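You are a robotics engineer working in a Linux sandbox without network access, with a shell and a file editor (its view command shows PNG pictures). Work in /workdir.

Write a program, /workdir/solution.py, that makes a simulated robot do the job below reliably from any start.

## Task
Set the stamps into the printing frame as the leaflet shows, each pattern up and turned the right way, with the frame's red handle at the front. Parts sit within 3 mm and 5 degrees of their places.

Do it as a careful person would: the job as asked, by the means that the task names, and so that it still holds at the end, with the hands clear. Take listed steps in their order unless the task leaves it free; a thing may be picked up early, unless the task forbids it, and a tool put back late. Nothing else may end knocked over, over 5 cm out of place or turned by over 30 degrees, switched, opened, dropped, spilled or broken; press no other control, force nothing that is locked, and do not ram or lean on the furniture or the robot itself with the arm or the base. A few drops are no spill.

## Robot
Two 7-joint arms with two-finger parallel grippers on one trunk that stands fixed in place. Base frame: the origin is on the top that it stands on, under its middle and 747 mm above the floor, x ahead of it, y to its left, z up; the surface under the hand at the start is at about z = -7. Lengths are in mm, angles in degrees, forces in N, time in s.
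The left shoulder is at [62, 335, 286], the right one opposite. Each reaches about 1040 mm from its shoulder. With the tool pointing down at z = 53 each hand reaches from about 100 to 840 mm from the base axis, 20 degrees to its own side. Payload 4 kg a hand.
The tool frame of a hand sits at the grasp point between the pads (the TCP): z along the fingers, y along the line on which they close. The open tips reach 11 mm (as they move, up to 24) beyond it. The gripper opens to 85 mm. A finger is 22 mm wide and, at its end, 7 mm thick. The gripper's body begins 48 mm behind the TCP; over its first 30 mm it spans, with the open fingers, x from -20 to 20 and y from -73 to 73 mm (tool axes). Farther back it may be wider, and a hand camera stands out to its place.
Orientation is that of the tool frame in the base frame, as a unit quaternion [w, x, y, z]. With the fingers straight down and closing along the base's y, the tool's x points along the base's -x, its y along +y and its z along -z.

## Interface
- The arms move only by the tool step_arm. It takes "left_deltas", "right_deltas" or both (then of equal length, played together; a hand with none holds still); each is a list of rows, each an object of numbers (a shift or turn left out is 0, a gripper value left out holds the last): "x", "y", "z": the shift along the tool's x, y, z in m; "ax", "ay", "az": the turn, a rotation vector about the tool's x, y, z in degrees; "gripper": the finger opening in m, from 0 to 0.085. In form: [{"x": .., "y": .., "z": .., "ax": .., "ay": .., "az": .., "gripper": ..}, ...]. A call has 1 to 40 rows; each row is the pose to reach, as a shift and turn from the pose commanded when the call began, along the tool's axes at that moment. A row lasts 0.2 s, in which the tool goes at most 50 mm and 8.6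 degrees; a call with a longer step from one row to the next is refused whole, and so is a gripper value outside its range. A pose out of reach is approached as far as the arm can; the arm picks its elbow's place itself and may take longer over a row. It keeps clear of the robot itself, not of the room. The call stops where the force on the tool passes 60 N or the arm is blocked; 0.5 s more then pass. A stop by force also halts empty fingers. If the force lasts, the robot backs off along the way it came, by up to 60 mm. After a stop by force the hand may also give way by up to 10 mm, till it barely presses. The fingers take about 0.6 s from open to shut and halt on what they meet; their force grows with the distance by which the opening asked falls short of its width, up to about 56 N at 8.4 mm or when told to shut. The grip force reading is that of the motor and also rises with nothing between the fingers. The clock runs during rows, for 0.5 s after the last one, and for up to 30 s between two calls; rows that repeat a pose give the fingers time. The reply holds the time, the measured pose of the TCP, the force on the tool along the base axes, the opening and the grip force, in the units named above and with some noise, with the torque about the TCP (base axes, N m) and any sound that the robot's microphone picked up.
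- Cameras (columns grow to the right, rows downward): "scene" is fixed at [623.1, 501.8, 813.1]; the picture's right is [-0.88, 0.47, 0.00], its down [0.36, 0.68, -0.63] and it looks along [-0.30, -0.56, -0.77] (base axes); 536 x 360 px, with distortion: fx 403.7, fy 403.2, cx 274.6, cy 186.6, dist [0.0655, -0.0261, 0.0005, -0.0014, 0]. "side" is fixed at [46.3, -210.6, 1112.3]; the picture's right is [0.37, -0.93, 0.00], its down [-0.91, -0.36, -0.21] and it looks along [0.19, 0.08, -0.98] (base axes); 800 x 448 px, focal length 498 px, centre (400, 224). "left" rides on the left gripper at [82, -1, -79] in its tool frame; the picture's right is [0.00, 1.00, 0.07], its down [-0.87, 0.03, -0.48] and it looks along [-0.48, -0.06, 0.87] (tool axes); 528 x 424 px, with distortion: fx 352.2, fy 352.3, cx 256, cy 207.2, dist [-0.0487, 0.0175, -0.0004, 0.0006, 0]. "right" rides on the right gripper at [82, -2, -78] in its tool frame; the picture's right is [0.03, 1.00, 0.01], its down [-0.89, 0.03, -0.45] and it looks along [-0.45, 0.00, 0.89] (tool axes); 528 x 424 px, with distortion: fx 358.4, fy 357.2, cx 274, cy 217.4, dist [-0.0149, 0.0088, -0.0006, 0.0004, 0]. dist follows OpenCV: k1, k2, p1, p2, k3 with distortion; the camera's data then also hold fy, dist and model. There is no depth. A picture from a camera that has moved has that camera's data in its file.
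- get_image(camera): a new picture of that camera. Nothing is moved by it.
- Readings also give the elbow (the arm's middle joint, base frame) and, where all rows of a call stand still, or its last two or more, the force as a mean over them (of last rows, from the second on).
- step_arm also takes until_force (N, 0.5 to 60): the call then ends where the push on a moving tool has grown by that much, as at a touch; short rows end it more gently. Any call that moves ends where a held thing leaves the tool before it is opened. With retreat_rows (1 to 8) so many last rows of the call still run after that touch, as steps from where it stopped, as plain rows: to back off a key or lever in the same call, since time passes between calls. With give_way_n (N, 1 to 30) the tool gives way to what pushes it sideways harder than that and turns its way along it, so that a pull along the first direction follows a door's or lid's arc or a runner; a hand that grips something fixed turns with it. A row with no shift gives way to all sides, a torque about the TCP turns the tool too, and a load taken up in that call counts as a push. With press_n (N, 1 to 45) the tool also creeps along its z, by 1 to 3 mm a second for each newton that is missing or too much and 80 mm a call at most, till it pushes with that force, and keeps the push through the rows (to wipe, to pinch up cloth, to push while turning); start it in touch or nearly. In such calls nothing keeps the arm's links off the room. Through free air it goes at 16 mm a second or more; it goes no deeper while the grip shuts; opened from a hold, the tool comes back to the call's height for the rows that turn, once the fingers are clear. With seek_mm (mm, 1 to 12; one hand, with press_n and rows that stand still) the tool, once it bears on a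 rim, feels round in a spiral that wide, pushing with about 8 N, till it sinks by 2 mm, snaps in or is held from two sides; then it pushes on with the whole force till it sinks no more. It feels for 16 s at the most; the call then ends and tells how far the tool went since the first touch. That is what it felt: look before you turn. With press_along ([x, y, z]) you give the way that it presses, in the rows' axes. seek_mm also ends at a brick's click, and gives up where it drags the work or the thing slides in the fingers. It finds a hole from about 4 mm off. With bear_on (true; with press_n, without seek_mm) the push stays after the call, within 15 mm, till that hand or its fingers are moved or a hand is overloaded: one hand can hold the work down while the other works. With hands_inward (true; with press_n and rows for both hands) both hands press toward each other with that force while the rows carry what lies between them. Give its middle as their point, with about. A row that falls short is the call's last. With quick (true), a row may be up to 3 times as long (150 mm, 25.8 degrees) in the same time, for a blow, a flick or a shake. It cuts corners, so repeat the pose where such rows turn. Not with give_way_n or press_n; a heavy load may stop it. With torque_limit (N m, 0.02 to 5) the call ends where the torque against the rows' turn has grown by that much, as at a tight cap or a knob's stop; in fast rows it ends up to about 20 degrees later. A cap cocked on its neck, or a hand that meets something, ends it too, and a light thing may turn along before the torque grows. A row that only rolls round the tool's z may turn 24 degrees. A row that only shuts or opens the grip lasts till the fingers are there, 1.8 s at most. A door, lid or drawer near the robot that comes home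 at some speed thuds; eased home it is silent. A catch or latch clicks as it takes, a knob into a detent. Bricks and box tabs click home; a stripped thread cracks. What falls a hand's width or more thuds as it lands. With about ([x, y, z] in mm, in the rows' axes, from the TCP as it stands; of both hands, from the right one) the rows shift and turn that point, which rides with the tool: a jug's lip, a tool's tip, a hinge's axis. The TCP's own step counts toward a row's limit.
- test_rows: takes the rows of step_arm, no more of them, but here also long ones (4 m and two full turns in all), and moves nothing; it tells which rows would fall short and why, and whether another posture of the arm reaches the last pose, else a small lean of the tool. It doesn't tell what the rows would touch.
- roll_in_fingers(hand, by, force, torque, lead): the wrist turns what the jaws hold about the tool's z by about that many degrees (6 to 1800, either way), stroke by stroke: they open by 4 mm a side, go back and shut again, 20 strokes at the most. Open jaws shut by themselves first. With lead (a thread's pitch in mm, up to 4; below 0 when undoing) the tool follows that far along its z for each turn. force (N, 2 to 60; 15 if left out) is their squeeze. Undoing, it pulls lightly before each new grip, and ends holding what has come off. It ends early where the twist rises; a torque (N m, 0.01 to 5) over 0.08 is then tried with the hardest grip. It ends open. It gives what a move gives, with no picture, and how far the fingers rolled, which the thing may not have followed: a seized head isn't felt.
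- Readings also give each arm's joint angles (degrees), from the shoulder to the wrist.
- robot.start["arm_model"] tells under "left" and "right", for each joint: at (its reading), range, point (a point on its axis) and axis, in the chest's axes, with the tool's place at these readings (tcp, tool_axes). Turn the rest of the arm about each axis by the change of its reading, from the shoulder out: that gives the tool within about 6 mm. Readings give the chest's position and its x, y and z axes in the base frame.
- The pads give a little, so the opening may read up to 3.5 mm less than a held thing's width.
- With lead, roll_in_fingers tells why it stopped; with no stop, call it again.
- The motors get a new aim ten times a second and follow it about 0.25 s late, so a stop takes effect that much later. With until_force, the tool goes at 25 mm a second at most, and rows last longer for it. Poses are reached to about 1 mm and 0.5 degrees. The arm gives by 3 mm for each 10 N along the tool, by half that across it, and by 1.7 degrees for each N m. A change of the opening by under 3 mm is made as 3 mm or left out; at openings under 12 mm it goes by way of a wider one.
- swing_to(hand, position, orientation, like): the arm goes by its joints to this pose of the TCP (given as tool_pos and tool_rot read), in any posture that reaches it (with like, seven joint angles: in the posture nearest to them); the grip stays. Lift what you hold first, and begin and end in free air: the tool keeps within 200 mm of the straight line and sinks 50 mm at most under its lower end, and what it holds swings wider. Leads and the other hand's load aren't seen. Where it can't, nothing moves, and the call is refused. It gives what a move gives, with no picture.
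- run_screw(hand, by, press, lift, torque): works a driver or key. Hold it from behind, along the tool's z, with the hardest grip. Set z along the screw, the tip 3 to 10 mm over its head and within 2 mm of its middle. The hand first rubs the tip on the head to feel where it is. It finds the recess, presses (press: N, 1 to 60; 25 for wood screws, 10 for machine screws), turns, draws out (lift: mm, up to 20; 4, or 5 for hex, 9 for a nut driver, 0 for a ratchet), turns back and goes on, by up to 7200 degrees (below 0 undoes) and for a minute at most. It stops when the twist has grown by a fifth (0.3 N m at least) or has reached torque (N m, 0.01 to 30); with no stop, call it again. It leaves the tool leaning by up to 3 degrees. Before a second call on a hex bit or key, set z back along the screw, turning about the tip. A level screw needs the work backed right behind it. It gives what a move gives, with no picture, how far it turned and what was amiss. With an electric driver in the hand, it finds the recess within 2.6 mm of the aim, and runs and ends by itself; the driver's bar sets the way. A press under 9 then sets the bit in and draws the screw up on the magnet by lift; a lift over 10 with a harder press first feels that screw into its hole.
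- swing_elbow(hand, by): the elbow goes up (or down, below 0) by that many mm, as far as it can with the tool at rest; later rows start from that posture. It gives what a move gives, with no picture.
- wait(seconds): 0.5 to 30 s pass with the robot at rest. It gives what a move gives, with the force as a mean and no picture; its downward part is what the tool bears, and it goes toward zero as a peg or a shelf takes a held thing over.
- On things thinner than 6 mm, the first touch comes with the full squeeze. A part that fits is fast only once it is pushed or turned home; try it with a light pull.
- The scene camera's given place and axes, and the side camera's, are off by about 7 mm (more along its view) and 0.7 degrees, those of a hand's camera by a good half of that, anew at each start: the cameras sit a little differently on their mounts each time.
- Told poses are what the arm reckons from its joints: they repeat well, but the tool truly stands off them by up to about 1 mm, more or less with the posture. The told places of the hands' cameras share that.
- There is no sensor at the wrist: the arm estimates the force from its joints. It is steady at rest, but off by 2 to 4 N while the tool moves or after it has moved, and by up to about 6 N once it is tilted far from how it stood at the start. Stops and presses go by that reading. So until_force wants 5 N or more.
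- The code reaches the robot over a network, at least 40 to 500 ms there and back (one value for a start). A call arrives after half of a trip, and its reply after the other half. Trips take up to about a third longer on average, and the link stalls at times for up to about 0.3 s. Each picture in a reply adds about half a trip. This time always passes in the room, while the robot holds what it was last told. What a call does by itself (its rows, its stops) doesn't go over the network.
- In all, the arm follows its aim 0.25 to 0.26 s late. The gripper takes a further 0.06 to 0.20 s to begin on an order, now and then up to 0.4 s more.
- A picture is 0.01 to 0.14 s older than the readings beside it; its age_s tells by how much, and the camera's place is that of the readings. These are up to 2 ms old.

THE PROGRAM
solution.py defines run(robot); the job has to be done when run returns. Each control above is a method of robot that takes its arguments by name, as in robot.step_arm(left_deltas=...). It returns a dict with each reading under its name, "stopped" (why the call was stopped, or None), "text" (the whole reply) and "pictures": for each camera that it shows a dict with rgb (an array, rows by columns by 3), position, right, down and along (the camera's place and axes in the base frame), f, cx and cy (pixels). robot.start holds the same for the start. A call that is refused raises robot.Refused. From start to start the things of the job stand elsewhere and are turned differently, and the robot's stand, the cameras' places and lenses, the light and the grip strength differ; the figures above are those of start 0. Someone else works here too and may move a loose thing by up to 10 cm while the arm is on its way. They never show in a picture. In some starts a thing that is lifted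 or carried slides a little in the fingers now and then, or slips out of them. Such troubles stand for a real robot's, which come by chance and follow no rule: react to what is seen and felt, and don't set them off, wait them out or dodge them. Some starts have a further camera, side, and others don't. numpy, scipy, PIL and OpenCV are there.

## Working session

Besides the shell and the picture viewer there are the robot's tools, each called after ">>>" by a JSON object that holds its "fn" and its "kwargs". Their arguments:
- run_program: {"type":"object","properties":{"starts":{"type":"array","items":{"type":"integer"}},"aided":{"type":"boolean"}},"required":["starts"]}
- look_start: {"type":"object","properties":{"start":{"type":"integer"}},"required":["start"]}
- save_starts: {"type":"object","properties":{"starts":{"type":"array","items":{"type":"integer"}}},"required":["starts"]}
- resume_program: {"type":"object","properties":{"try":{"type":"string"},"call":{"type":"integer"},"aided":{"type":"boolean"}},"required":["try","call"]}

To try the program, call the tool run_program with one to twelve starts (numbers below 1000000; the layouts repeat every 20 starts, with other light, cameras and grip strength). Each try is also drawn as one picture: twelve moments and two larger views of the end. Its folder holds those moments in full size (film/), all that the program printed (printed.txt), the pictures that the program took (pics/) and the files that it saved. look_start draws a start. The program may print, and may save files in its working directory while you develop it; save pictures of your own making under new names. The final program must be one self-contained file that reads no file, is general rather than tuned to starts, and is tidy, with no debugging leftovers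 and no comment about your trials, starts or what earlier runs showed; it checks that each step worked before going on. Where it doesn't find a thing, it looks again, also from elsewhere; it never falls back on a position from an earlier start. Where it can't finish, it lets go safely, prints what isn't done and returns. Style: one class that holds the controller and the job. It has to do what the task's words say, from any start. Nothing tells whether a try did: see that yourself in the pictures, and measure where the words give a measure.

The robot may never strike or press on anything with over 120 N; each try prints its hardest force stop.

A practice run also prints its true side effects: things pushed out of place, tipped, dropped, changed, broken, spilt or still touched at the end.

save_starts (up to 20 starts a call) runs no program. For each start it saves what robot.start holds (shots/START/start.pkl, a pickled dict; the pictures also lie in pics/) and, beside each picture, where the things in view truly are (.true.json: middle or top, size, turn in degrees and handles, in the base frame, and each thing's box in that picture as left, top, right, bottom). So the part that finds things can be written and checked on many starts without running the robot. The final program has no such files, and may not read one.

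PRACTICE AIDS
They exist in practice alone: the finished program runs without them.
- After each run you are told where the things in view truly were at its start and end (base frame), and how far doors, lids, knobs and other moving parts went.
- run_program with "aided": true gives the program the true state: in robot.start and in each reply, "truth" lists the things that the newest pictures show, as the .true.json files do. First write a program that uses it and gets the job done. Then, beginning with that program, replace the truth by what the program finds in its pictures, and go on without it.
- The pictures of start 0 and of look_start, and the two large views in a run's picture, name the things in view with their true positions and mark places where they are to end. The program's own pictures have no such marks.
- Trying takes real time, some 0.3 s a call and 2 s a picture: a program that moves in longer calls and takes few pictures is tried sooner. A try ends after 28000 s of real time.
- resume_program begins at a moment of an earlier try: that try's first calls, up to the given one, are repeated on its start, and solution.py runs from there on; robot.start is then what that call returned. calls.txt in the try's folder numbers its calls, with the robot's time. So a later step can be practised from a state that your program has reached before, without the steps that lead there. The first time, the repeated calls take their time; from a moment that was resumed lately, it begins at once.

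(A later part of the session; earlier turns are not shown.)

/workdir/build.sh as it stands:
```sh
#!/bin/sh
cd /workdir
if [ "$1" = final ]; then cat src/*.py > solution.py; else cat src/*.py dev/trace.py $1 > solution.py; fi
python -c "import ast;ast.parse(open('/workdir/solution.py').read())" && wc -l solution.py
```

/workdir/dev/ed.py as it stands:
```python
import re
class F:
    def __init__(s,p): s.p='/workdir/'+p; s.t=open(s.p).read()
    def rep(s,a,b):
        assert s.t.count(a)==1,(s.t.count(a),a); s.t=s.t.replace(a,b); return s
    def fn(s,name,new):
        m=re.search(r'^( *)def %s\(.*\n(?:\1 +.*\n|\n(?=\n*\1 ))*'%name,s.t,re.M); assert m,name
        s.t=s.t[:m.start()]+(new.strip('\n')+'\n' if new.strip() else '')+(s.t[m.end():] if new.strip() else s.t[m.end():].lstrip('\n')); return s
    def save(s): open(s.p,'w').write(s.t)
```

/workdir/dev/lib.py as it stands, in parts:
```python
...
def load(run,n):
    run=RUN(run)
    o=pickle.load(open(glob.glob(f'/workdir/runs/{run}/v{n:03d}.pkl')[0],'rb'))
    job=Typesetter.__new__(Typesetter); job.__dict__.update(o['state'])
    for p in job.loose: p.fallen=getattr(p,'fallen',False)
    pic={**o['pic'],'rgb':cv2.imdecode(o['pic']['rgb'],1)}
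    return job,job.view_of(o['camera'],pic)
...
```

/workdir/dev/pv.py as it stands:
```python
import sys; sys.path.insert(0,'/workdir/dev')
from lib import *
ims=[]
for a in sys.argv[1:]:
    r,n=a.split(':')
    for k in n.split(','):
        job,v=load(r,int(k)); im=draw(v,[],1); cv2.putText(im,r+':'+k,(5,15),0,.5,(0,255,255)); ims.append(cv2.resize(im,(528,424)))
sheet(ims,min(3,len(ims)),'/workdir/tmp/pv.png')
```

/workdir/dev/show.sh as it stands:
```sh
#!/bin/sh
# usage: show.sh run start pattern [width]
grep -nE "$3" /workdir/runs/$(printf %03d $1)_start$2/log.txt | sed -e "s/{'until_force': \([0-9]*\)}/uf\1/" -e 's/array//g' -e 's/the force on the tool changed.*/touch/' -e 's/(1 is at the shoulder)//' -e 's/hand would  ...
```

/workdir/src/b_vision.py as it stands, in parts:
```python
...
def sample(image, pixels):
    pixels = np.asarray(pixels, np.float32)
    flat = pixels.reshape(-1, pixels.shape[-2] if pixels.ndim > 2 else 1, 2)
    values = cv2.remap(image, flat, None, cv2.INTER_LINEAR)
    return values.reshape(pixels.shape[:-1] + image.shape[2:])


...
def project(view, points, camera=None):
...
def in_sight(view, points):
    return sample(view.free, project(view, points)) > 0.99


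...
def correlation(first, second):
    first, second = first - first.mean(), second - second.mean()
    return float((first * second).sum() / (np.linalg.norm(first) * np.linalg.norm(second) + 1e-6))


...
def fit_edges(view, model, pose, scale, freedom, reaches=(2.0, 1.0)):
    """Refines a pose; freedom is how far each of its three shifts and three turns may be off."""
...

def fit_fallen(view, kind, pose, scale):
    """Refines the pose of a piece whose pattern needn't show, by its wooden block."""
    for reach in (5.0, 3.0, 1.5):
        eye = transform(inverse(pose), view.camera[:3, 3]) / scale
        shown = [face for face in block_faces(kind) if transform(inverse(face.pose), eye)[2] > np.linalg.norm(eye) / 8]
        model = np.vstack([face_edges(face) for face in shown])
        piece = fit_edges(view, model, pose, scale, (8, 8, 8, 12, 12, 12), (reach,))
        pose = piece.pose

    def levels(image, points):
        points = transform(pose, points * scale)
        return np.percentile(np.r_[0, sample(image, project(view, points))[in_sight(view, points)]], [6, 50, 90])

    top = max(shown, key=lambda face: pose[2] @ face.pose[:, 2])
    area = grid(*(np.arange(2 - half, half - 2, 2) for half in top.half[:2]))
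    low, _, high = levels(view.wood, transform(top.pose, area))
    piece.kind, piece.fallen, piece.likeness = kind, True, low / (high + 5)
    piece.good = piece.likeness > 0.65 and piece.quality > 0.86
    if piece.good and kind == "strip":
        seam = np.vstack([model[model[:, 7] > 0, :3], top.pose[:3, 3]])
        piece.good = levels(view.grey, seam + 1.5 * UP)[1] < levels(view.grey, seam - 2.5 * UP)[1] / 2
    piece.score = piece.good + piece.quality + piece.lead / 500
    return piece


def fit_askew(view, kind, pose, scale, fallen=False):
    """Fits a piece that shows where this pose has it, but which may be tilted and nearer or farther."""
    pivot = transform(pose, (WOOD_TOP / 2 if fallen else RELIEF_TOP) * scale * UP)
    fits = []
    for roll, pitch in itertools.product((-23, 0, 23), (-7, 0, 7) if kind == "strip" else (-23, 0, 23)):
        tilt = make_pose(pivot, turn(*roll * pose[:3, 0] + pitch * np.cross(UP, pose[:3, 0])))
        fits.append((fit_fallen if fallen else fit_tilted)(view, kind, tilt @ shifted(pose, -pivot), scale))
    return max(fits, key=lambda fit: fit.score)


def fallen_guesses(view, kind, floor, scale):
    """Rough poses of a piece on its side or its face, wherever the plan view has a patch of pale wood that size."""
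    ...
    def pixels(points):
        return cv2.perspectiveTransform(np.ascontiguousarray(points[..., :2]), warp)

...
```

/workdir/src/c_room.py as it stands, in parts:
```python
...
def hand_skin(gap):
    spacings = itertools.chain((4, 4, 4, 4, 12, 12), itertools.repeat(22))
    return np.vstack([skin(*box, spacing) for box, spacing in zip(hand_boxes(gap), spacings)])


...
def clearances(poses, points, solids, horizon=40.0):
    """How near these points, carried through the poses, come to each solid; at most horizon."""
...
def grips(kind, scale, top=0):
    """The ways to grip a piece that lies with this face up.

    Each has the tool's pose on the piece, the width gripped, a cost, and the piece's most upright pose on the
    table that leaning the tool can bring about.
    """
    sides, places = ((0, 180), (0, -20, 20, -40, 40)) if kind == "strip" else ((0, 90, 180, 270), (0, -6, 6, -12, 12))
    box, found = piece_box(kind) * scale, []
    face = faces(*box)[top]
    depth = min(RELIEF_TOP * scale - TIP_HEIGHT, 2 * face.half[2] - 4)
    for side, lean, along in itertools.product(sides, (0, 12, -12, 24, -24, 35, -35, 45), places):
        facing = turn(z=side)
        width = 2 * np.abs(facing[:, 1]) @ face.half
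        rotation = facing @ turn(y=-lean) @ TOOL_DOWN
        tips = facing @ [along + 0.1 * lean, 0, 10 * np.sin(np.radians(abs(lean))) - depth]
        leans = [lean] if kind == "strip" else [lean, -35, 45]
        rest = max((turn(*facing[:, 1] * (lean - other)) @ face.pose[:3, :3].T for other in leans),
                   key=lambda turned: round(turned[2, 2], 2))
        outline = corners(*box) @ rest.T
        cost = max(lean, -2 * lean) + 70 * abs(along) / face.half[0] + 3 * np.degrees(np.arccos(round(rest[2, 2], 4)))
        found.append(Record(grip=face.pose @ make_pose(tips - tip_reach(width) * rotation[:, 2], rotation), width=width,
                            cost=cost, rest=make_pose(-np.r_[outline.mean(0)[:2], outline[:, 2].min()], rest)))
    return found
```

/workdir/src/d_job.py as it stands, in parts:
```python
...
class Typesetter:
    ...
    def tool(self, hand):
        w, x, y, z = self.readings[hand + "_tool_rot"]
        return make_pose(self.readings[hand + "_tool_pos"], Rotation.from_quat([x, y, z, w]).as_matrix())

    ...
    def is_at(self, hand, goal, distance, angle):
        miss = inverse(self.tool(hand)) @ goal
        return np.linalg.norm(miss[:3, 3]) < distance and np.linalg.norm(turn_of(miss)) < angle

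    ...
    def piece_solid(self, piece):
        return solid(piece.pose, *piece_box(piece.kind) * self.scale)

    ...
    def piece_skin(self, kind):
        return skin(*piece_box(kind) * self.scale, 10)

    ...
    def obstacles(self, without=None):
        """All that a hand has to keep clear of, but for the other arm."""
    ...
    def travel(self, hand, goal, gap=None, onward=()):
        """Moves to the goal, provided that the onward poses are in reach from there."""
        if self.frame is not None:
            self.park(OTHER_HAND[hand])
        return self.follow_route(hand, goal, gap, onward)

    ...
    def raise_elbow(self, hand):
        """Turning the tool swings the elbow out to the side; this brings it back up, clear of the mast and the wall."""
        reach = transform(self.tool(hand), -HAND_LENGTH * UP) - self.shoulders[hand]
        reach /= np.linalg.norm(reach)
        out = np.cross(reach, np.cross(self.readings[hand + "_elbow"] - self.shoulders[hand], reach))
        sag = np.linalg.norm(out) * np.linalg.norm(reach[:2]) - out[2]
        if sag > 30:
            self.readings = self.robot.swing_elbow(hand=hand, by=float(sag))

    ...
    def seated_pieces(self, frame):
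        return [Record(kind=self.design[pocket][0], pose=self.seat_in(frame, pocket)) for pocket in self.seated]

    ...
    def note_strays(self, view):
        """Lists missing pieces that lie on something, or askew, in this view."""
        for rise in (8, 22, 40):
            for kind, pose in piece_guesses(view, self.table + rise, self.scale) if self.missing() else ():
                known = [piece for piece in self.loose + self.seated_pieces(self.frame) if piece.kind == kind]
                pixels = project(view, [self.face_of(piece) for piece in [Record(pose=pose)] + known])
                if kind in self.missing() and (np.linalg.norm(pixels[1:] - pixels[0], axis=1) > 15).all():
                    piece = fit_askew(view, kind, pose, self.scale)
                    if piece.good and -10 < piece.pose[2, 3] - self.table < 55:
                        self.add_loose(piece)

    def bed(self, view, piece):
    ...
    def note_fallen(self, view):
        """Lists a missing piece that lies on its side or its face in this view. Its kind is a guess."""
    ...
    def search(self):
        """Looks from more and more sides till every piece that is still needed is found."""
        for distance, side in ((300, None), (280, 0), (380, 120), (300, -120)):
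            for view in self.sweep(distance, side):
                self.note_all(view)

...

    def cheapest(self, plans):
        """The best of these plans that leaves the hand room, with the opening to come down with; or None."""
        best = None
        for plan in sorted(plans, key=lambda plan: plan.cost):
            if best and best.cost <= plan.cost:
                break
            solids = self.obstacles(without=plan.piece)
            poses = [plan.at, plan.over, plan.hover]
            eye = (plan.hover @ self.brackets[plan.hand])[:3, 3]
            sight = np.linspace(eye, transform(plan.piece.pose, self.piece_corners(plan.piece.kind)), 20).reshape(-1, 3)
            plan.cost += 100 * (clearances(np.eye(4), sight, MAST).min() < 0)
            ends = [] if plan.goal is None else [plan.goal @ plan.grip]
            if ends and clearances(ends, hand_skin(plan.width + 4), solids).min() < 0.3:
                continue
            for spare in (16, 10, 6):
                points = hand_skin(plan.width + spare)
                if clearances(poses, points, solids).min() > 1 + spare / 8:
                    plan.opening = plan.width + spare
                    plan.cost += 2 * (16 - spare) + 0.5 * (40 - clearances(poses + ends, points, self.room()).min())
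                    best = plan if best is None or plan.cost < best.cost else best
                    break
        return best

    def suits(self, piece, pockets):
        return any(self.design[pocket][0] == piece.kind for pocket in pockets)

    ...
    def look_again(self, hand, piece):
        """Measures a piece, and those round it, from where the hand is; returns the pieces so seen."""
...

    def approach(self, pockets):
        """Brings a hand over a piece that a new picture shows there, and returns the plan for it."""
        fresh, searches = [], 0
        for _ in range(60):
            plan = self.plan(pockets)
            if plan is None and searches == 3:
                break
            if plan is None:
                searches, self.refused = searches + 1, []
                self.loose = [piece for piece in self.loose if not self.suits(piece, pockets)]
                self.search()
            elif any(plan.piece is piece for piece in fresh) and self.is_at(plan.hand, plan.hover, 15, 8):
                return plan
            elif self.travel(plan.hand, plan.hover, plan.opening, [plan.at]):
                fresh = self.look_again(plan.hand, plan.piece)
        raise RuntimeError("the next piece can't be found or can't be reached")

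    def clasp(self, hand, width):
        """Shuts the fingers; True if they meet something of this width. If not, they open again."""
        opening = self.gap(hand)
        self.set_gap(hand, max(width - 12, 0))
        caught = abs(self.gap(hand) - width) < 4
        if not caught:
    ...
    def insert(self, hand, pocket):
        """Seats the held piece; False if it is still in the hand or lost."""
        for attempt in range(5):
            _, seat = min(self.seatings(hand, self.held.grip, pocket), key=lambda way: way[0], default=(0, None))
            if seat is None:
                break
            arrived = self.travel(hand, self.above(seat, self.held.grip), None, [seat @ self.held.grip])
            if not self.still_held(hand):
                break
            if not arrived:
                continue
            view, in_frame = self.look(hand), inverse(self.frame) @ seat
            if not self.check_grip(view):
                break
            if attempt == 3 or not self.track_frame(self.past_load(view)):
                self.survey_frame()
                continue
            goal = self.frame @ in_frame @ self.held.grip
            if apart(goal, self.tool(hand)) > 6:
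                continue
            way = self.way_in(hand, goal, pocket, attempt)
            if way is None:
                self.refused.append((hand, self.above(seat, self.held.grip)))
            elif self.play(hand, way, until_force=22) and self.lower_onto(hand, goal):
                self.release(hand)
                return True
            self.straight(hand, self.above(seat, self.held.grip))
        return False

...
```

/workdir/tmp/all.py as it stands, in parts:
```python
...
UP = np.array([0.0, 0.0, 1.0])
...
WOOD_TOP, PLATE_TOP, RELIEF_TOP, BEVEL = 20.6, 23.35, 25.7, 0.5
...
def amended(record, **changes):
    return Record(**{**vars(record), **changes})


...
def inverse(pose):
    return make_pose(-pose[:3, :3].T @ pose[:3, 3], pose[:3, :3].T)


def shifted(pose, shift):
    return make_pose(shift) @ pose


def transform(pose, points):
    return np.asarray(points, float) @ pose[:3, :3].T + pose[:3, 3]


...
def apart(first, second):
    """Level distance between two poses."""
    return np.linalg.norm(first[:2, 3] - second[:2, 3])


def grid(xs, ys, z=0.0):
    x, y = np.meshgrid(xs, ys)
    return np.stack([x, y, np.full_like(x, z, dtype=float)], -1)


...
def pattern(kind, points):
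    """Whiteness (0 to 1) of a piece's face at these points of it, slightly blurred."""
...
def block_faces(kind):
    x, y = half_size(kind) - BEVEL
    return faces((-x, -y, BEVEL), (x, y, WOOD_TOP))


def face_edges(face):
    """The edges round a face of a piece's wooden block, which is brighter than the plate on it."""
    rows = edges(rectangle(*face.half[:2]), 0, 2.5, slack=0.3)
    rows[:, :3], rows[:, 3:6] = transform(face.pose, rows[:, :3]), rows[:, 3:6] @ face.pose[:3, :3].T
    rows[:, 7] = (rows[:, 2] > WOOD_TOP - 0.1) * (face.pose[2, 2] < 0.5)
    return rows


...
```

```bash
cd /workdir && python dev/pv.py 18.4:166,167,168 18.7:192,193,194; P='plan|DROPPED|STRAY|FALLEN|NOTTHERE|ASIDE|HANDOVER|PICKFAIL|INSERTFAIL|SEATBAD|NOROUTE|GRIPBAD'; dev/show.sh 18 12 "$P" 130 | tail -52
```

```text
318: plan chevron (196.3 -187.6 -5.2 | -25.9 t0) left pocket 4 cost 34 spare 16 (0.0 0.0 32.6 | 180.0 t0) 0.2s
322: NOROUTE left (196.3 -187.6 84.0 | 154.1 t0) 1.9s
323: plan chevron (196.3 -187.6 -5.2 | -25.9 t0) left pocket 4 cost 20 spare 16 (0.0 0.0 32.6 | 0.0 t0) 0.2s
326: plan chevron (196.4 -188.3 -5.2 | -25.6 t0) left pocket 4 cost -6 spare 16 (0.0 0.0 32.6 | 0.0 t0) 0.1s
334:DROPPED chevron (349.1 -121.2 109.7 | 57.8 t0)
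358:FALLEN chevron (319.4 -192.3 25.5 | 94.6 t5) up -1.00 q 1.00 l 0.76 2.1s
360: plan chevron (319.4 -192.3 25.5 | 94.6 t5) left pocket None cost 356 spare 16 (-0.0 11.5 -5.5 | -90.0 t45) 0.1s
364: plan chevron (320.2 -192.5 24.4 | 94.8 t4) left pocket None cost 339 spare 16 (-0.0 11.5 -5.5 | -90.0 t45) 0.0s
370:ASIDE
380:FALLEN chevron (328.8 -192.0 24.7 | -86.2 t64) up -0.43 q 1.00 l 0.76 2.8s
382: plan chevron (328.8 -192.0 24.7 | -86.2 t64) left pocket None cost 137 spare 16 (0.0 -24.4 13.8 | 45.0 t90) 0.1s
386:NOTTHERE chevron True
387: plan chevron (196.6 -365.2 -5.2 | -146.0 t0) left pocket 4 cost 16 spare 16 (0.0 0.0 32.6 | 180.0 t0) 0.1s
390: plan chevron (196.1 -365.1 -5.4 | -145.9 t0) left pocket 4 cost -3 spare 16 (0.0 0.0 32.6 | 180.0 t0) 0.1s
410: plan bar (152.9 -115.4 -5.0 | 51.1 t0) left pocket 6 cost 5 spare 16 (0.0 0.0 32.6 | 180.0 t0) 0.6s
413: plan bar (153.2 -116.2 -5.4 | 51.3 t0) left pocket 6 cost -14 spare 16 (0.0 0.0 32.6 | 180.0 t0) 0.7s
432: plan bar (385.1 186.3 -5.2 | 147.2 t0) left pocket 8 cost 3 spare 16 (0.0 0.0 32.6 | 180.0 t0) 0.4s
435: plan bar (384.9 185.9 -5.6 | 147.1 t0) left pocket 8 cost -13 spare 16 (0.0 0.0 32.6 | 180.0 t0) 0.4s
454: plan dot (353.8 341.2 -5.1 | 1.3 t0) left pocket 7 cost 8 spare 16 (0.0 0.0 32.6 | 90.0 t0) 0.3s
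458: plan dot (352.3 341.6 -5.4 | 1.3 t0) left pocket 7 cost -11 spare 16 (0.0 0.0 32.6 | 90.0 t0) 0.3s
466:DROPPED dot (351.4 42.6 108.2 | -66.7 t0)
491:STRAY dot (351.6 91.2 18.6 | 48.5 t2) up 1.00 q 0.86 l 0.99 1.4s
517:FALLEN chevron (337.7 -190.6 16.1 | -85.8 t82) up 0.13 q 1.00 l 0.77 2.0s
519: plan dot (351.6 91.2 18.6 | 48.5 t2) left pocket None cost 8 spare 16 (0.0 0.0 32.6 | 0.0 t0) 0.1s
523: plan dot (350.0 90.7 20.4 | 48.6 t0) left pocket None cost -3 spare 10 (0.0 0.0 32.6 | 0.0 t0) 0.1s
529:ASIDE
537: plan chevron (337.7 -190.6 16.1 | -85.8 t82) left pocket None cost 116 spare 16 (0.0 -26.0 23.3 | -90.0 t55) 0.0s
541: plan chevron (336.5 -192.3 15.5 | -84.3 t83) left pocket None cost 88 spare 16 (0.0 -26.0 23.3 | -90.0 t55) 0.0s
547:ASIDE
558: plan dot (375.3 159.6 -5.1 | 48.7 t0) left pocket 7 cost 8 spare 16 (0.0 0.0 32.6 | 180.0 t0) 0.3s
561:NOTTHERE dot False
562: plan cross (125.3 -38.0 -5.0 | 20.4 t0) left pocket 9 cost 19 spare 16 (3.5 -0.0 34.2 | 180.0 t12) 0.3s
565: plan cross (125.2 -38.3 -5.1 | 20.7 t0) left pocket 9 cost -1 spare 16 (3.5 -0.0 34.2 | 180.0 t12) 0.2s
584: plan cross (168.1 188.0 -5.0 | 72.1 t0) right pocket 5 cost 32 spare 16 (0.0 0.0 32.6 | 90.0 t0) 0.1s
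592: plan cross (167.2 187.9 -5.3 | 72.1 t0) right pocket 5 cost -12 spare 16 (0.0 0.0 32.6 | 90.0 t0) 0.1s
600:DROPPED cross (322.1 98.0 107.9 | 99.5 t0)
624:FALLEN cross (212.2 180.1 23.0 | -179.9 t0) up -1.00 q 1.00 l 0.89 1.3s
626: plan cross (212.2 180.1 23.0 | -179.9 t0) right pocket None cost 348 spare 16 (0.0 -11.5 -5.5 | 90.0 t45) 0.0s
629: plan cross (211.9 179.7 23.3 | 179.7 t1) right pocket None cost 331 spare 16 (0.0 -11.5 -5.5 | 90.0 t45) 0.0s
635:DROPPED cross (85.6 618.7 415.4 | 41.8 t0)
636:ASIDE
646:FALLEN cross (193.5 154.8 16.4 | -45.9 t86) up -0.07 q 0.98 l 0.91 0.8s
648: plan cross (193.5 154.8 16.4 | -45.9 t86) left pocket None cost 103 spare 16 (0.0 -24.8 25.3 | -90.0 t45) 0.1s
655: plan cross (195.6 154.8 14.5 | -45.9 t89) left pocket None cost 66 spare 16 (0.0 -24.8 25.3 | -90.0 t45) 0.0s
661:ASIDE
671:FALLEN cross (224.4 188.0 25.4 | -136.1 t8) up -0.99 q 0.98 l 0.83 1.2s
673: plan cross (224.4 188.0 25.4 | -136.1 t8) left pocket None cost 368 spare 16 (-11.5 -0.0 -5.5 | -0.0 t45) 0.0s
677: NOROUTE left (246.3 220.3 84.4 | -144.4 t46) 5.9s
678: plan cross (224.4 188.0 25.4 | -136.1 t8) left pocket None cost 372 spare 16 (0.0 -9.5 -6.7 | -90.0 t35) 0.0s
682: plan cross (225.5 184.4 23.6 | -136.6 t1) left pocket None cost 355 spare 16 (-11.5 -0.0 -5.5 | -0.0 t45) 0.1s
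687: plan cross (225.1 185.9 23.8 | -136.4 t1) left pocket None cost 339 spare 16 (-11.5 -0.0 -5.5 | -0.0 t45) 0.0s
693:ASIDE
```

View /workdir/tmp/pv.png

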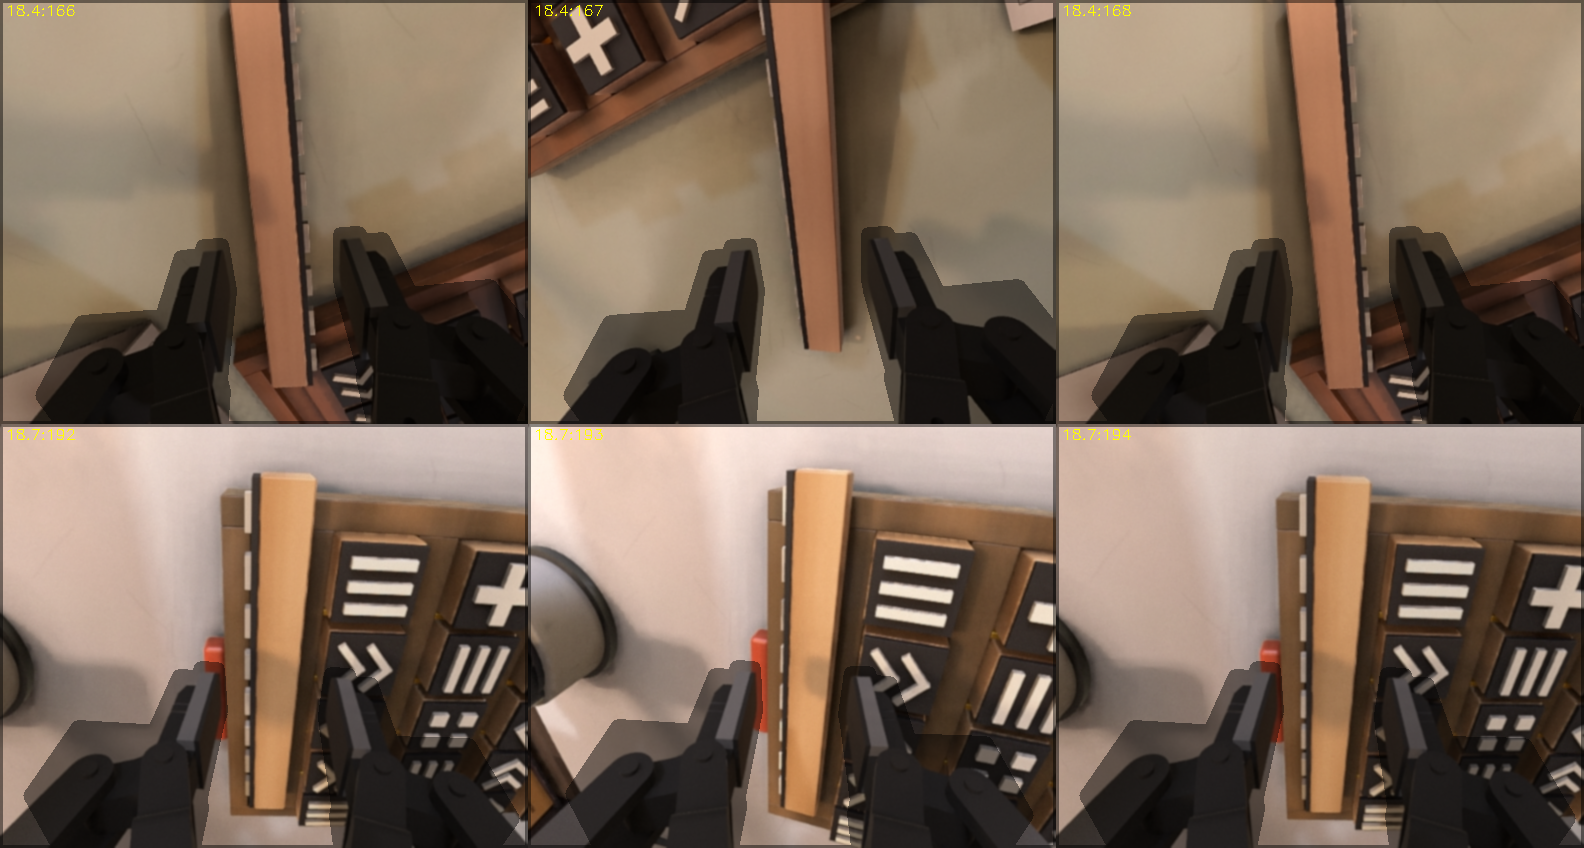

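```bash
cd /workdir && dev/show.sh 18 12 "look|FALLEN|NOTTHERE" 100 | sed -n '/^3[5-8][0-9]:/p;/^6[2-9][0-9]:/p' | tr '\n' ';'; python dev/pv.py 18.12:41,42,43,68,69,70
```

```text
358:FALLEN chevron (319.4 -192.3 25.5 | 94.6 t5) up -1.00 q 1.00 l 0.76 2.1s;363: look 41 left #212;379: look 42 left #226;380:FALLEN chevron (328.8 -192.0 24.7 | -86.2 t64) up -0.43 q 1.00 l 0.76 2.8s;385: look 43 left #230;386:NOTTHERE chevron True;389: look 44 left #233;624:FALLEN cross (212.2 180.1 23.0 | -179.9 t0) up -1.00 q 1.00 l 0.89 1.3s;628: look 67 right #373;645: look 68 right #387;646:FALLEN cross (193.5 154.8 16.4 | -45.9 t86) up -0.07 q 0.98 l 0.91 0.8s;654: look 69 left #395;670: look 70 left #409;671:FALLEN cross (224.4 188.0 25.4 | -136.1 t8) up -0.99 q 0.98 l 0.83 1.2s;681: look 71 left #417;686: look 72 left #422;
```

View /workdir/tmp/pv.png

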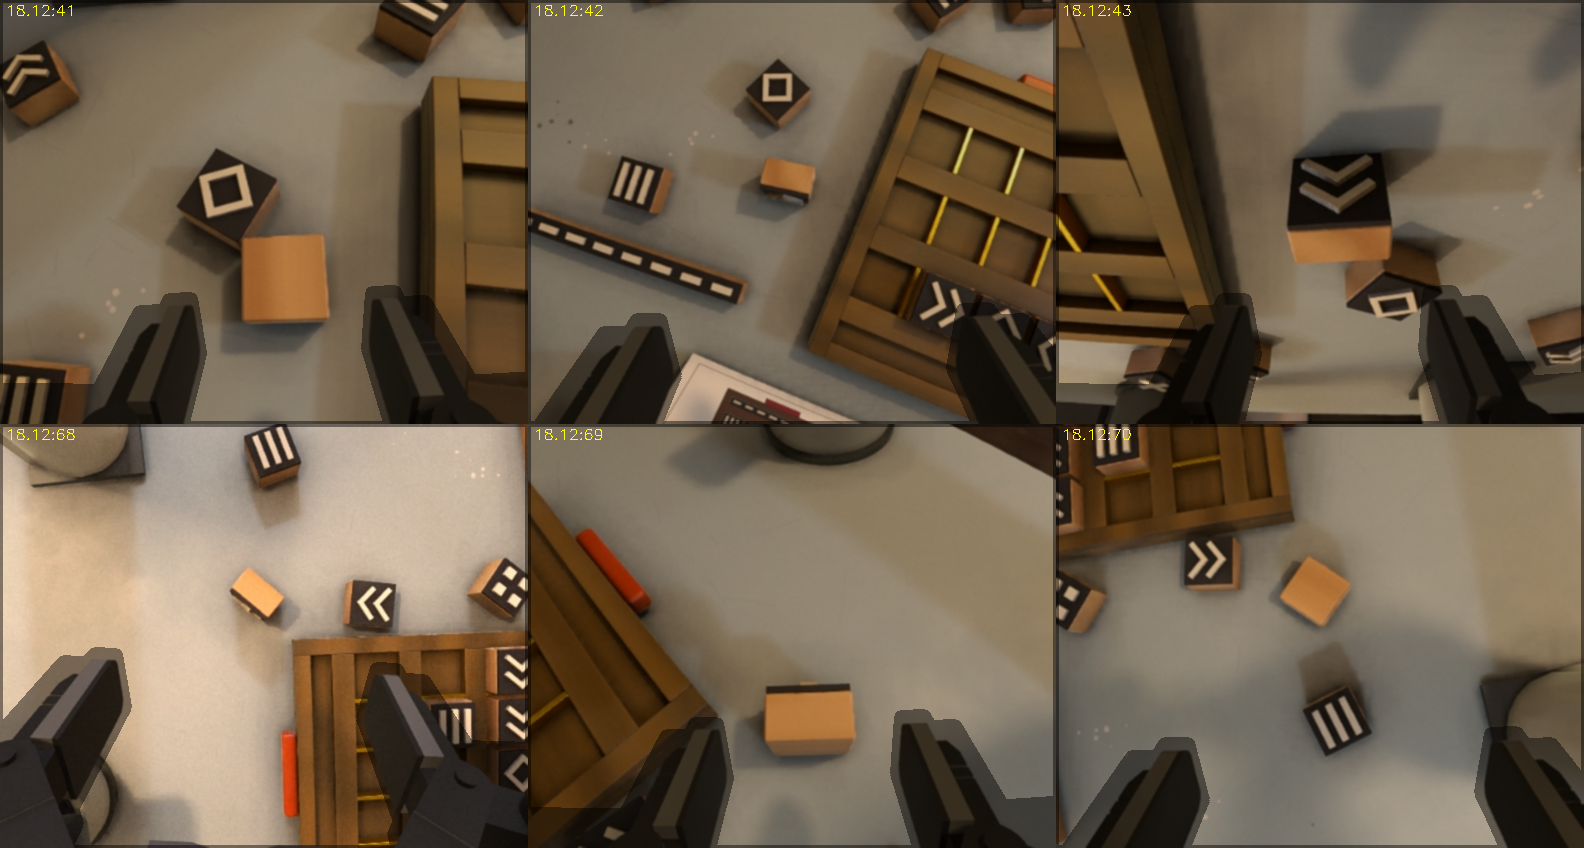

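```bash
cd /workdir/dev && cat > e2.py <<'EOF'
from ed import *
F('src/b_vision.py').fn('fit_fallen','''
def fit_fallen(view, kind, pose, scale):
    """Refines the pose of a piece whose pattern needn't show, by its wooden block."""
    for reach in (5.0, 3.0, 1.5):
        eye = transform(inverse(pose), view.camera[:3, 3]) / scale
        shown = [face for face in block_faces(kind) if transform(inverse(face.pose), eye)[2] > np.linalg.norm(eye) / 8]
        model = np.vstack([face_edges(face) for face in shown])
        piece = fit_edges(view, model, pose, scale, (8, 8, 8, 1 if kind == "strip" else 8, 8, 8), (reach,))
        pose = piece.pose

    def levels(image, points):
        points = transform(pose, points * scale)
        return np.percentile(np.r_[0, sample(image, project(view, points))[in_sight(view, points)]], [6, 50, 90])

    top = max(shown, key=lambda face: pose[2] @ face.pose[:, 2])
    area = grid(*(np.arange(2 - half, half - 2, 2) for half in top.half[:2]))
    low, _, high = levels(view.wood, transform(top.pose, area))
    piece.kind, piece.fallen, piece.likeness = kind, True, low / (high + 5)
    seam = face_edges(top)[face_edges(top)[:, 7] > 0, :3]
    plate, wood = (levels(view.grey, seam + rise * UP)[1] for rise in (1.5, -2.5))
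    paleness = plate / (wood + 1) if len(seam) else 0.3
    piece.good = piece.likeness > 0.65 and piece.quality > 0.86 and paleness < 0.5
    tilt = np.arccos(min(1, pose[2] @ top.pose[:, 2]))
    piece.score = piece.good + piece.quality + piece.lead / 500 - 0.3 * paleness - 0.15 * tilt
    return piece
''').rep('''    fits = []
    for roll, pitch in itertools.product((-23, 0, 23), (-7, 0, 7) if kind == "strip" else (-23, 0, 23)):
''','''    rolls, fits = [0] if fallen and kind == "strip" else [-23, 0, 23], []
    for roll, pitch in itertools.product(rolls, (-7, 0, 7) if kind == "strip" else (-23, 0, 23)):
''').save()
F('src/c_room.py').rep('''    sides, places = ((0, 180), (0, -20, 20, -40, 40)) if kind == "strip" else ((0, 90, 180, 270), (0, -6, 6, -12, 12))
''','''    sides, pitch = ((0, 180), 20) if kind == "strip" else ((0, 90, 180, 270), 6)
    places = [(step * pitch, 0) for step in range(-2, 3)] + [(0, 5)]
''').rep('''    for side, lean, along in itertools.product''','''    for side, lean, (along, higher) in itertools.product''').rep('''abs(lean))) - depth]''','''abs(lean))) + higher - depth]''').rep('''        cost = max(lean, -2 * lean) + 70 * abs(along) / face.half[0] + 3 * np.degrees(np.arccos(round(rest[2, 2], 4)))
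''','''        tilt = np.degrees(np.arccos(round(rest[2, 2], 4)))
        cost = max(lean, -2 * lean) + 70 * abs(along) / face.half[0] + 14 * higher + 3 * tilt
''').save()
F('src/d_job.py').rep("by=float(sag))","by=float(min(sag, 380)))").rep('''                    if piece.good and -10 < piece.pose[2, 3] - self.table < 55:
''','''                    if piece.good and -10 < piece.pose[2, 3] - self.table < 55:
                        self.bed(view, piece, sinking=2)
''').fn('bed','''
    def bed(self, view, piece, sinking=14):
        """Slides a piece along the line of sight till it rests on something; False if nothing is near."""
        sight = view.camera[:3, 3] - piece.pose[:3, 3]
        points, solids = self.piece_skin(piece.kind), self.obstacles()
        for rise in range(-sinking, 13):
            if clearances(shifted(piece.pose, rise * sight / sight[2]), points, solids).min() > -2:
                piece.pose = shifted(piece.pose, (rise + 2) * sight / sight[2])
                return rise > -sinking
        return False
''').rep('''    def cheapest(self, plans):
''','''    def overhangs(self, tool, width):
        """Whether the fingers, shut on this width, would come down on a seated piece."""
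        seated = [self.piece_solid(piece) for piece in self.seated_pieces(self.frame)]
        return (clearances(tool, hand_skin(width - 4), seated) < 0).any()

    def cheapest(self, plans):
''').rep('''            if ends and clearances(ends, hand_skin(plan.width + 4), solids).min() < 0.3:
''','''            if any(clearances(end, hand_skin(plan.width + 4), solids).min() < 0.3 or self.overhangs(end, plan.width)
                   for end in ends):
''').fn('approach','''
    def approach(self, pockets):
        """Brings a hand over a piece that a new picture shows there, and returns the plan for it."""
        fresh, looks, searches = [], 0, 0
        for _ in range(60):
            plan = self.plan(pockets)
            if plan is None and searches == 3:
                break
            if plan is None:
                looks, searches, self.refused = 0, searches + 1, []
                self.loose = [piece for piece in self.loose if not self.suits(piece, pockets)]
                self.search()
                continue
            just_seen = any(plan.piece is piece for piece in fresh)
            if just_seen and self.is_at(plan.hand, plan.hover, 15, 8):
                return plan
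            if self.travel(plan.hand, plan.hover, plan.opening, [plan.at]):
                if just_seen and looks > 3:
                    return plan
                fresh, looks = self.look_again(plan.hand, plan.piece), looks + 1
        raise RuntimeError("the next piece can't be found or can't be reached")
''').rep('''            if apart(goal, self.tool(hand)) > 6:
''','''            if self.overhangs(goal, self.held.width):
                break
            if apart(goal, self.tool(hand)) > 6:
''').save()
EOF
python e2.py; cat > t26.py <<'EOF'
from t20 import *
def one(a):
    r,n,kind=a; job,v=load(r,n); job.loose=[p for p in job.loose if not p.fallen]; job.missing=lambda:Counter({kind:1}); t=time.time(); job.note_fallen(v)
    F=[p for p in job.loose if p.fallen]
    return r,n,[(p.pose[:3,3].round(1),p.pose[:3,2].round(2),round(p.score,2)) for p in F],round(time.time()-t,1)
A=[('18.12',n,'dot') for n in (40,41,42,43,66,67,68,69,70,71)]+[('18.4',n,'strip') for n in (166,167)]+[('18.7',n,'strip') for n in (192,193)]+[(r,n,k) for r,n in (('17.0',23),('17.0',24),('17.7',20),('17.15',21),('17.10',23)) for k in ('dot','strip')]
with Pool(2) as p:
    for x in p.imap(one,A): print(str(x).replace('array','').replace('np.float64',''))
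EOF
OMP_NUM_THREADS=1 python t26.py
```

```text
multiprocessing.pool.RemoteTraceback: 
"""
Traceback (most recent call last):
  File "/workdir/dev/t26.py", line 3, in one
    r,n,kind=a; job,v=load(r,n); job.loose=[p for p in job.loose if not p.fallen]; job.missing=lambda:Counter({kind:1}); t=time.time(); job.note_fallen(v)
                                                                                                                                        ~~~~~~~~~~~~~~~^^^
  File "/workdir/tmp/all.py", line 1268, in note_fallen
    fits = [fit_askew(view, kind, pose, self.scale, fallen=True) for rise in (0, 20, 40)
            ~~~~~~~~~^^^^^^^^^^^^^^^^^^^^^^^^^^^^^^^^^^^^^^^^^^^
  File "/workdir/tmp/all.py", line 544, in fit_askew
    fits.append((fit_fallen if fallen else fit_tilted)(view, kind, tilt @ shifted(pose, -pivot), scale))
                ~~~~~~~~~~~~~~~~~~~~~~~~~~~~~~~~~~~~~~^^^^^^^^^^^^^^^^^^^^^^^^^^^^^^^^^^^^^^^^^^^^^^^^^
  File "/workdir/tmp/all.py", line 530, in fit_fallen
    plate, wood = (levels(view.grey, seam + rise * UP)[1] for rise in (1.5, -2.5))
    ^^^^^^^^^^^
  File "/workdir/tmp/all.py", line 530, in <genexpr>
    plate, wood = (levels(view.grey, seam + rise * UP)[1] for rise in (1.5, -2.5))
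                   ~~~~~~^^^^^^^^^^^^^^^^^^^^^^^^^^^^^
  File "/workdir/tmp/all.py", line 523, in levels
    return np.percentile(np.r_[0, sample(image, project(view, points))[in_sight(view, points)]], [6, 50, 90])
                                  ~~~~~~^^^^^^^^^^^^^^^^^^^^^^^^^^^^^^
  File "/workdir/tmp/all.py", line 239, in sample
    values = cv2.remap(image, flat, None, cv2.INTER_LINEAR)
cv2.error: OpenCV(4.12.0) /io/opencv/modules/imgproc/src/imgwarp.cpp:1703: error: (-215:Assertion failed) !_map1.empty() in function 'remap'

"""

The above exception was the direct cause of the following exception:

Traceback (most recent call last):
  File "/workdir/dev/t26.py", line 8, in <module>
    for x in p.imap(one,A): print(str(x).replace('array','').replace('np.float64',''))
             ~~~~~~^^^^^^^
cv2.error: OpenCV(4.12.0) /io/opencv/modules/imgproc/src/imgwarp.cpp:1703: error: (-215:Assertion failed) !_map1.empty() in function 'remap'
```

```bash
cd /workdir/dev && python - <<'EOF'
from ed import *
F('src/b_vision.py').rep("values = cv2.remap(image, flat, None, cv2.INTER_LINEAR)","values = cv2.remap(image, flat, None, cv2.INTER_LINEAR) if pixels.size else np.empty(0)").save()
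EOF
OMP_NUM_THREADS=1 python t26.py
```

```text
('18.12', 40, [(([ 319.5, -192.4,   24.4]), ([ 0.03, -0.03, -1.  ]), (2.01))], 2.4)
('18.12', 41, [(([ 320.1, -192.4,   24.1]), ([ 0.04, -0.04, -1.  ]), (2.09))], 2.9)
('18.12', 42, [(([ 338.3, -195.7,   18.4]), ([0.98, 0.13, 0.12]), (1.99))], 3.3)
('18.12', 43, [(([ 337.4, -193.1,   14.8]), ([0.99, 0.1 , 0.06]), (2.08))], 3.3)
('18.12', 66, [(([212.2, 180.1,  22.9]), ([-0.  ,  0.01, -1.  ]), (2.17))], 1.5)
('18.12', 67, [(([211.9, 179.7,  23.3]), ([ 0.01, -0.01, -1.  ]), (2.09))], 0.8)
('18.12', 68, [(([209.9, 170.6,  14.5]), ([-0.72, -0.69,  0.07]), (2.08))], 0.9)
('18.12', 69, [(([211.5, 170.2,  14.7]), ([-0.72, -0.7 , -0.01]), (2.0))], 0.9)
('18.12', 70, [(([224.4, 187.8,  25.2]), ([ 0.1 , -0.05, -0.99]), (1.97))], 1.4)
('18.12', 71, [(([224.7, 185.3,  22.7]), ([-0.,  0., -1.]), (2.09))], 1.9)
('18.4', 166, [(([ 315.7, -242.7,   18.1]), ([-0.85,  0.53,  0.  ]), (2.22))], 0.8)
('18.4', 167, [(([ 312.9, -247.3,   17.5]), ([-0.85,  0.53, -0.01]), (2.53))], 1.4)
('18.7', 192, [(([199.1,  16.6,  28.9]), ([ 1.  ,  0.03, -0.  ]), (2.26))], 1.2)
('18.7', 193, [(([221.4,  20.7,  34.5]), ([-1.  , -0.04, -0.04]), (2.41))], 1.1)
('17.0', 23, [(([345.6, -50. ,  40.7]), ([ 0., -0., -1.]), (2.17))], 3.6)
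('17.0', 23, [(([424. , 125.6,  16.2]), ([ 0.97, -0.25,  0.03]), (2.49))], 1.3)
('17.0', 24, [(([ 326.6, -148.5,   11. ]), ([-0.06, -1.  , -0.02]), (2.05))], 3.8)
('17.0', 24, [(([ 399.1, -189.7,   21.2]), ([-1.  , -0.09,  0.03]), (2.46))], 2.0)
('17.7', 20, [(([307.6, -68.2,  41.5]), ([-0.01, -1.  ,  0.05]), (2.04))], 3.9)
('17.7', 20, [(([243.9, -82.3,  27.6]), ([ 1.  , -0.03,  0.  ]), (2.22))], 1.5)
('17.15', 21, [(([223.5, 120.3,  11.6]), ([ 0.27,  0.96, -0.01]), (2.08))], 4.1)
('17.15', 21, [], 2.1)
('17.10', 23, [(([385.7, -64.8,  40.3]), ([ 0.98, -0.18, -0.  ]), (2.15))], 4.1)
('17.10', 23, [], 2.1)
```

```bash
cd /workdir/dev && sed -i 's/    tilt = np.arccos(min(1, pose\[2\] @ top.pose\[:, 2\]))/&/' ../src/b_vision.py && cat > t27.py <<'EOF'
from t20 import *
import lib
lib_src=open('/workdir/src/b_vision.py').read().replace("    return piece\n\n\ndef fit_askew","    piece.pale=paleness\n    return piece\n\n\ndef fit_askew")
exec(lib_src)
ims=[]
for r,n,kind in [('18.7',192,'strip'),('18.4',166,'strip'),('17.7',20,'strip')]:
    job,v=load(r,n)
    fits=[fit_askew(v,kind,pose,job.scale,True) for rise in (0,20,40) for pose in fallen_guesses(v,kind,job.table+rise,job.scale)]
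    fits.sort(key=lambda f:-f.score); print(r,n)
    for f in fits[:5]: print('  ',f.pose[:3,3],f.pose[:3,2],'q %.2f lead %d pale %.2f shown %.2f score %.2f'%(f.quality,f.lead,f.pale,f.shown,f.score),job.bed(v,amended(f)))
EOF
OMP_NUM_THREADS=1 python t27.py
```

```text
18.7 192
   [199.15  13.38  24.92] [ 1.    0.03 -0.  ] q 1.00 lead 168 pale 0.24 shown 1.00 score 2.26 True
   [199.15  13.39  24.94] [ 1.    0.03 -0.01] q 1.00 lead 168 pale 0.24 shown 1.00 score 2.26 True
   [220.96  14.    24.75] [-1.   -0.03  0.01] q 1.00 lead 168 pale 0.29 shown 1.00 score 2.25 True
   [220.94  14.02  24.79] [-1.   -0.03  0.01] q 1.00 lead 168 pale 0.29 shown 1.00 score 2.25 True
   [220.81  16.25  25.17] [-1.   -0.03  0.01] q 1.00 lead 168 pale 0.29 shown 1.00 score 2.24 True
18.4 166
   [ 317.06 -241.21   14.08] [-0.85  0.53  0.  ] q 1.00 lead 160 pale 0.27 shown 0.95 score 2.22 True
   [ 317.04 -241.25   14.08] [-0.85  0.53  0.  ] q 1.00 lead 160 pale 0.27 shown 0.95 score 2.22 True
   [ 298.66 -230.21   14.14] [ 0.85 -0.53 -0.  ] q 1.00 lead 160 pale 0.43 shown 0.95 score 2.17 True
   [ 321.23 -234.57   15.14] [-0.85  0.53 -0.  ] q 0.89 lead 132 pale 0.28 shown 1.00 score 2.06 True
   [ 303.41 -222.6    15.38] [ 0.85 -0.53  0.  ] q 0.90 lead 134 pale 0.44 shown 1.00 score 2.02 True
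17.7 20
   [243.64 -83.99  21.57] [ 1.   -0.03  0.  ] q 1.00 lead 157 pale 0.32 shown 0.93 score 2.22 True
   [243.64 -83.86  21.66] [ 1.   -0.03  0.  ] q 1.00 lead 156 pale 0.31 shown 0.93 score 2.22 True
   [243.65 -84.1   21.49] [ 1.   -0.03  0.  ] q 0.99 lead 156 pale 0.31 shown 0.94 score 2.21 True
   [265.51 -84.4   21.76] [-1.    0.03 -0.  ] q 0.94 lead 139 pale 0.46 shown 0.93 score 2.08 True
   [265.52 -84.25  21.87] [-1.    0.03 -0.  ] q 0.94 lead 138 pale 0.46 shown 0.93 score 2.08 True
```

```bash
cd /workdir/dev && python - <<'EOF'
from ed import *
F('src/b_vision.py').rep('''- 0.3 * paleness - 0.15 * tilt
''','''- 0.3 * paleness - 0.15 * tilt
    if kind == "strip":
        dashes = grid(np.arange(-90, 90, 2), [0], RELIEF_TOP - 0.5)
        grey = sample(view.grey, project(view, transform(pose, (dashes + 2 * top.pose[:3, 2]) * scale)))
        piece.score += 0.2 * correlation(grey, pattern(kind, dashes))
''').save()
EOF
OMP_NUM_THREADS=1 python t27.py; cd ..; ./build.sh dev/x_drop2.py
```

```text
18.7 192
   [220.96  14.    24.75] [-1.   -0.03  0.01] q 1.00 lead 168 pale 0.29 shown 1.00 score 2.41 True
   [220.94  14.02  24.79] [-1.   -0.03  0.01] q 1.00 lead 168 pale 0.29 shown 1.00 score 2.41 True
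   [220.81  16.25  25.17] [-1.   -0.03  0.01] q 1.00 lead 168 pale 0.29 shown 1.00 score 2.38 True
   [199.15  13.38  24.92] [ 1.    0.03 -0.  ] q 1.00 lead 168 pale 0.24 shown 1.00 score 2.29 True
   [199.15  13.39  24.94] [ 1.    0.03 -0.01] q 1.00 lead 168 pale 0.24 shown 1.00 score 2.29 True
18.4 166
   [ 316.97 -241.34   14.09] [-0.85  0.53  0.  ] q 1.00 lead 160 pale 0.27 shown 0.95 score 2.35 True
   [ 317.04 -241.26   14.09] [-0.85  0.53  0.  ] q 1.00 lead 160 pale 0.27 shown 0.95 score 2.35 True
   [ 298.66 -230.21   14.14] [ 0.85 -0.53 -0.  ] q 1.00 lead 160 pale 0.43 shown 0.95 score 2.18 True
   [ 303.41 -222.6    15.38] [ 0.85 -0.53  0.  ] q 0.90 lead 134 pale 0.44 shown 1.00 score 2.02 True
   [ 321.23 -234.57   15.14] [-0.85  0.53 -0.  ] q 0.89 lead 132 pale 0.28 shown 1.00 score 1.97 True
17.7 20
   [243.64 -83.86  21.66] [ 1.   -0.03  0.  ] q 1.00 lead 156 pale 0.31 shown 0.93 score 2.34 True
   [243.64 -83.99  21.57] [ 1.   -0.03  0.  ] q 1.00 lead 157 pale 0.32 shown 0.93 score 2.34 True
   [243.65 -84.06  21.49] [ 1.   -0.03  0.  ] q 0.99 lead 156 pale 0.31 shown 0.94 score 2.33 True
   [265.51 -84.4   21.76] [-1.    0.03 -0.  ] q 0.94 lead 139 pale 0.46 shown 0.93 score 2.09 True
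   [265.52 -84.25  21.87] [-1.    0.03 -0.  ] q 0.94 lead 138 pale 0.46 shown 0.93 score 2.08 True
1817 solution.py
```

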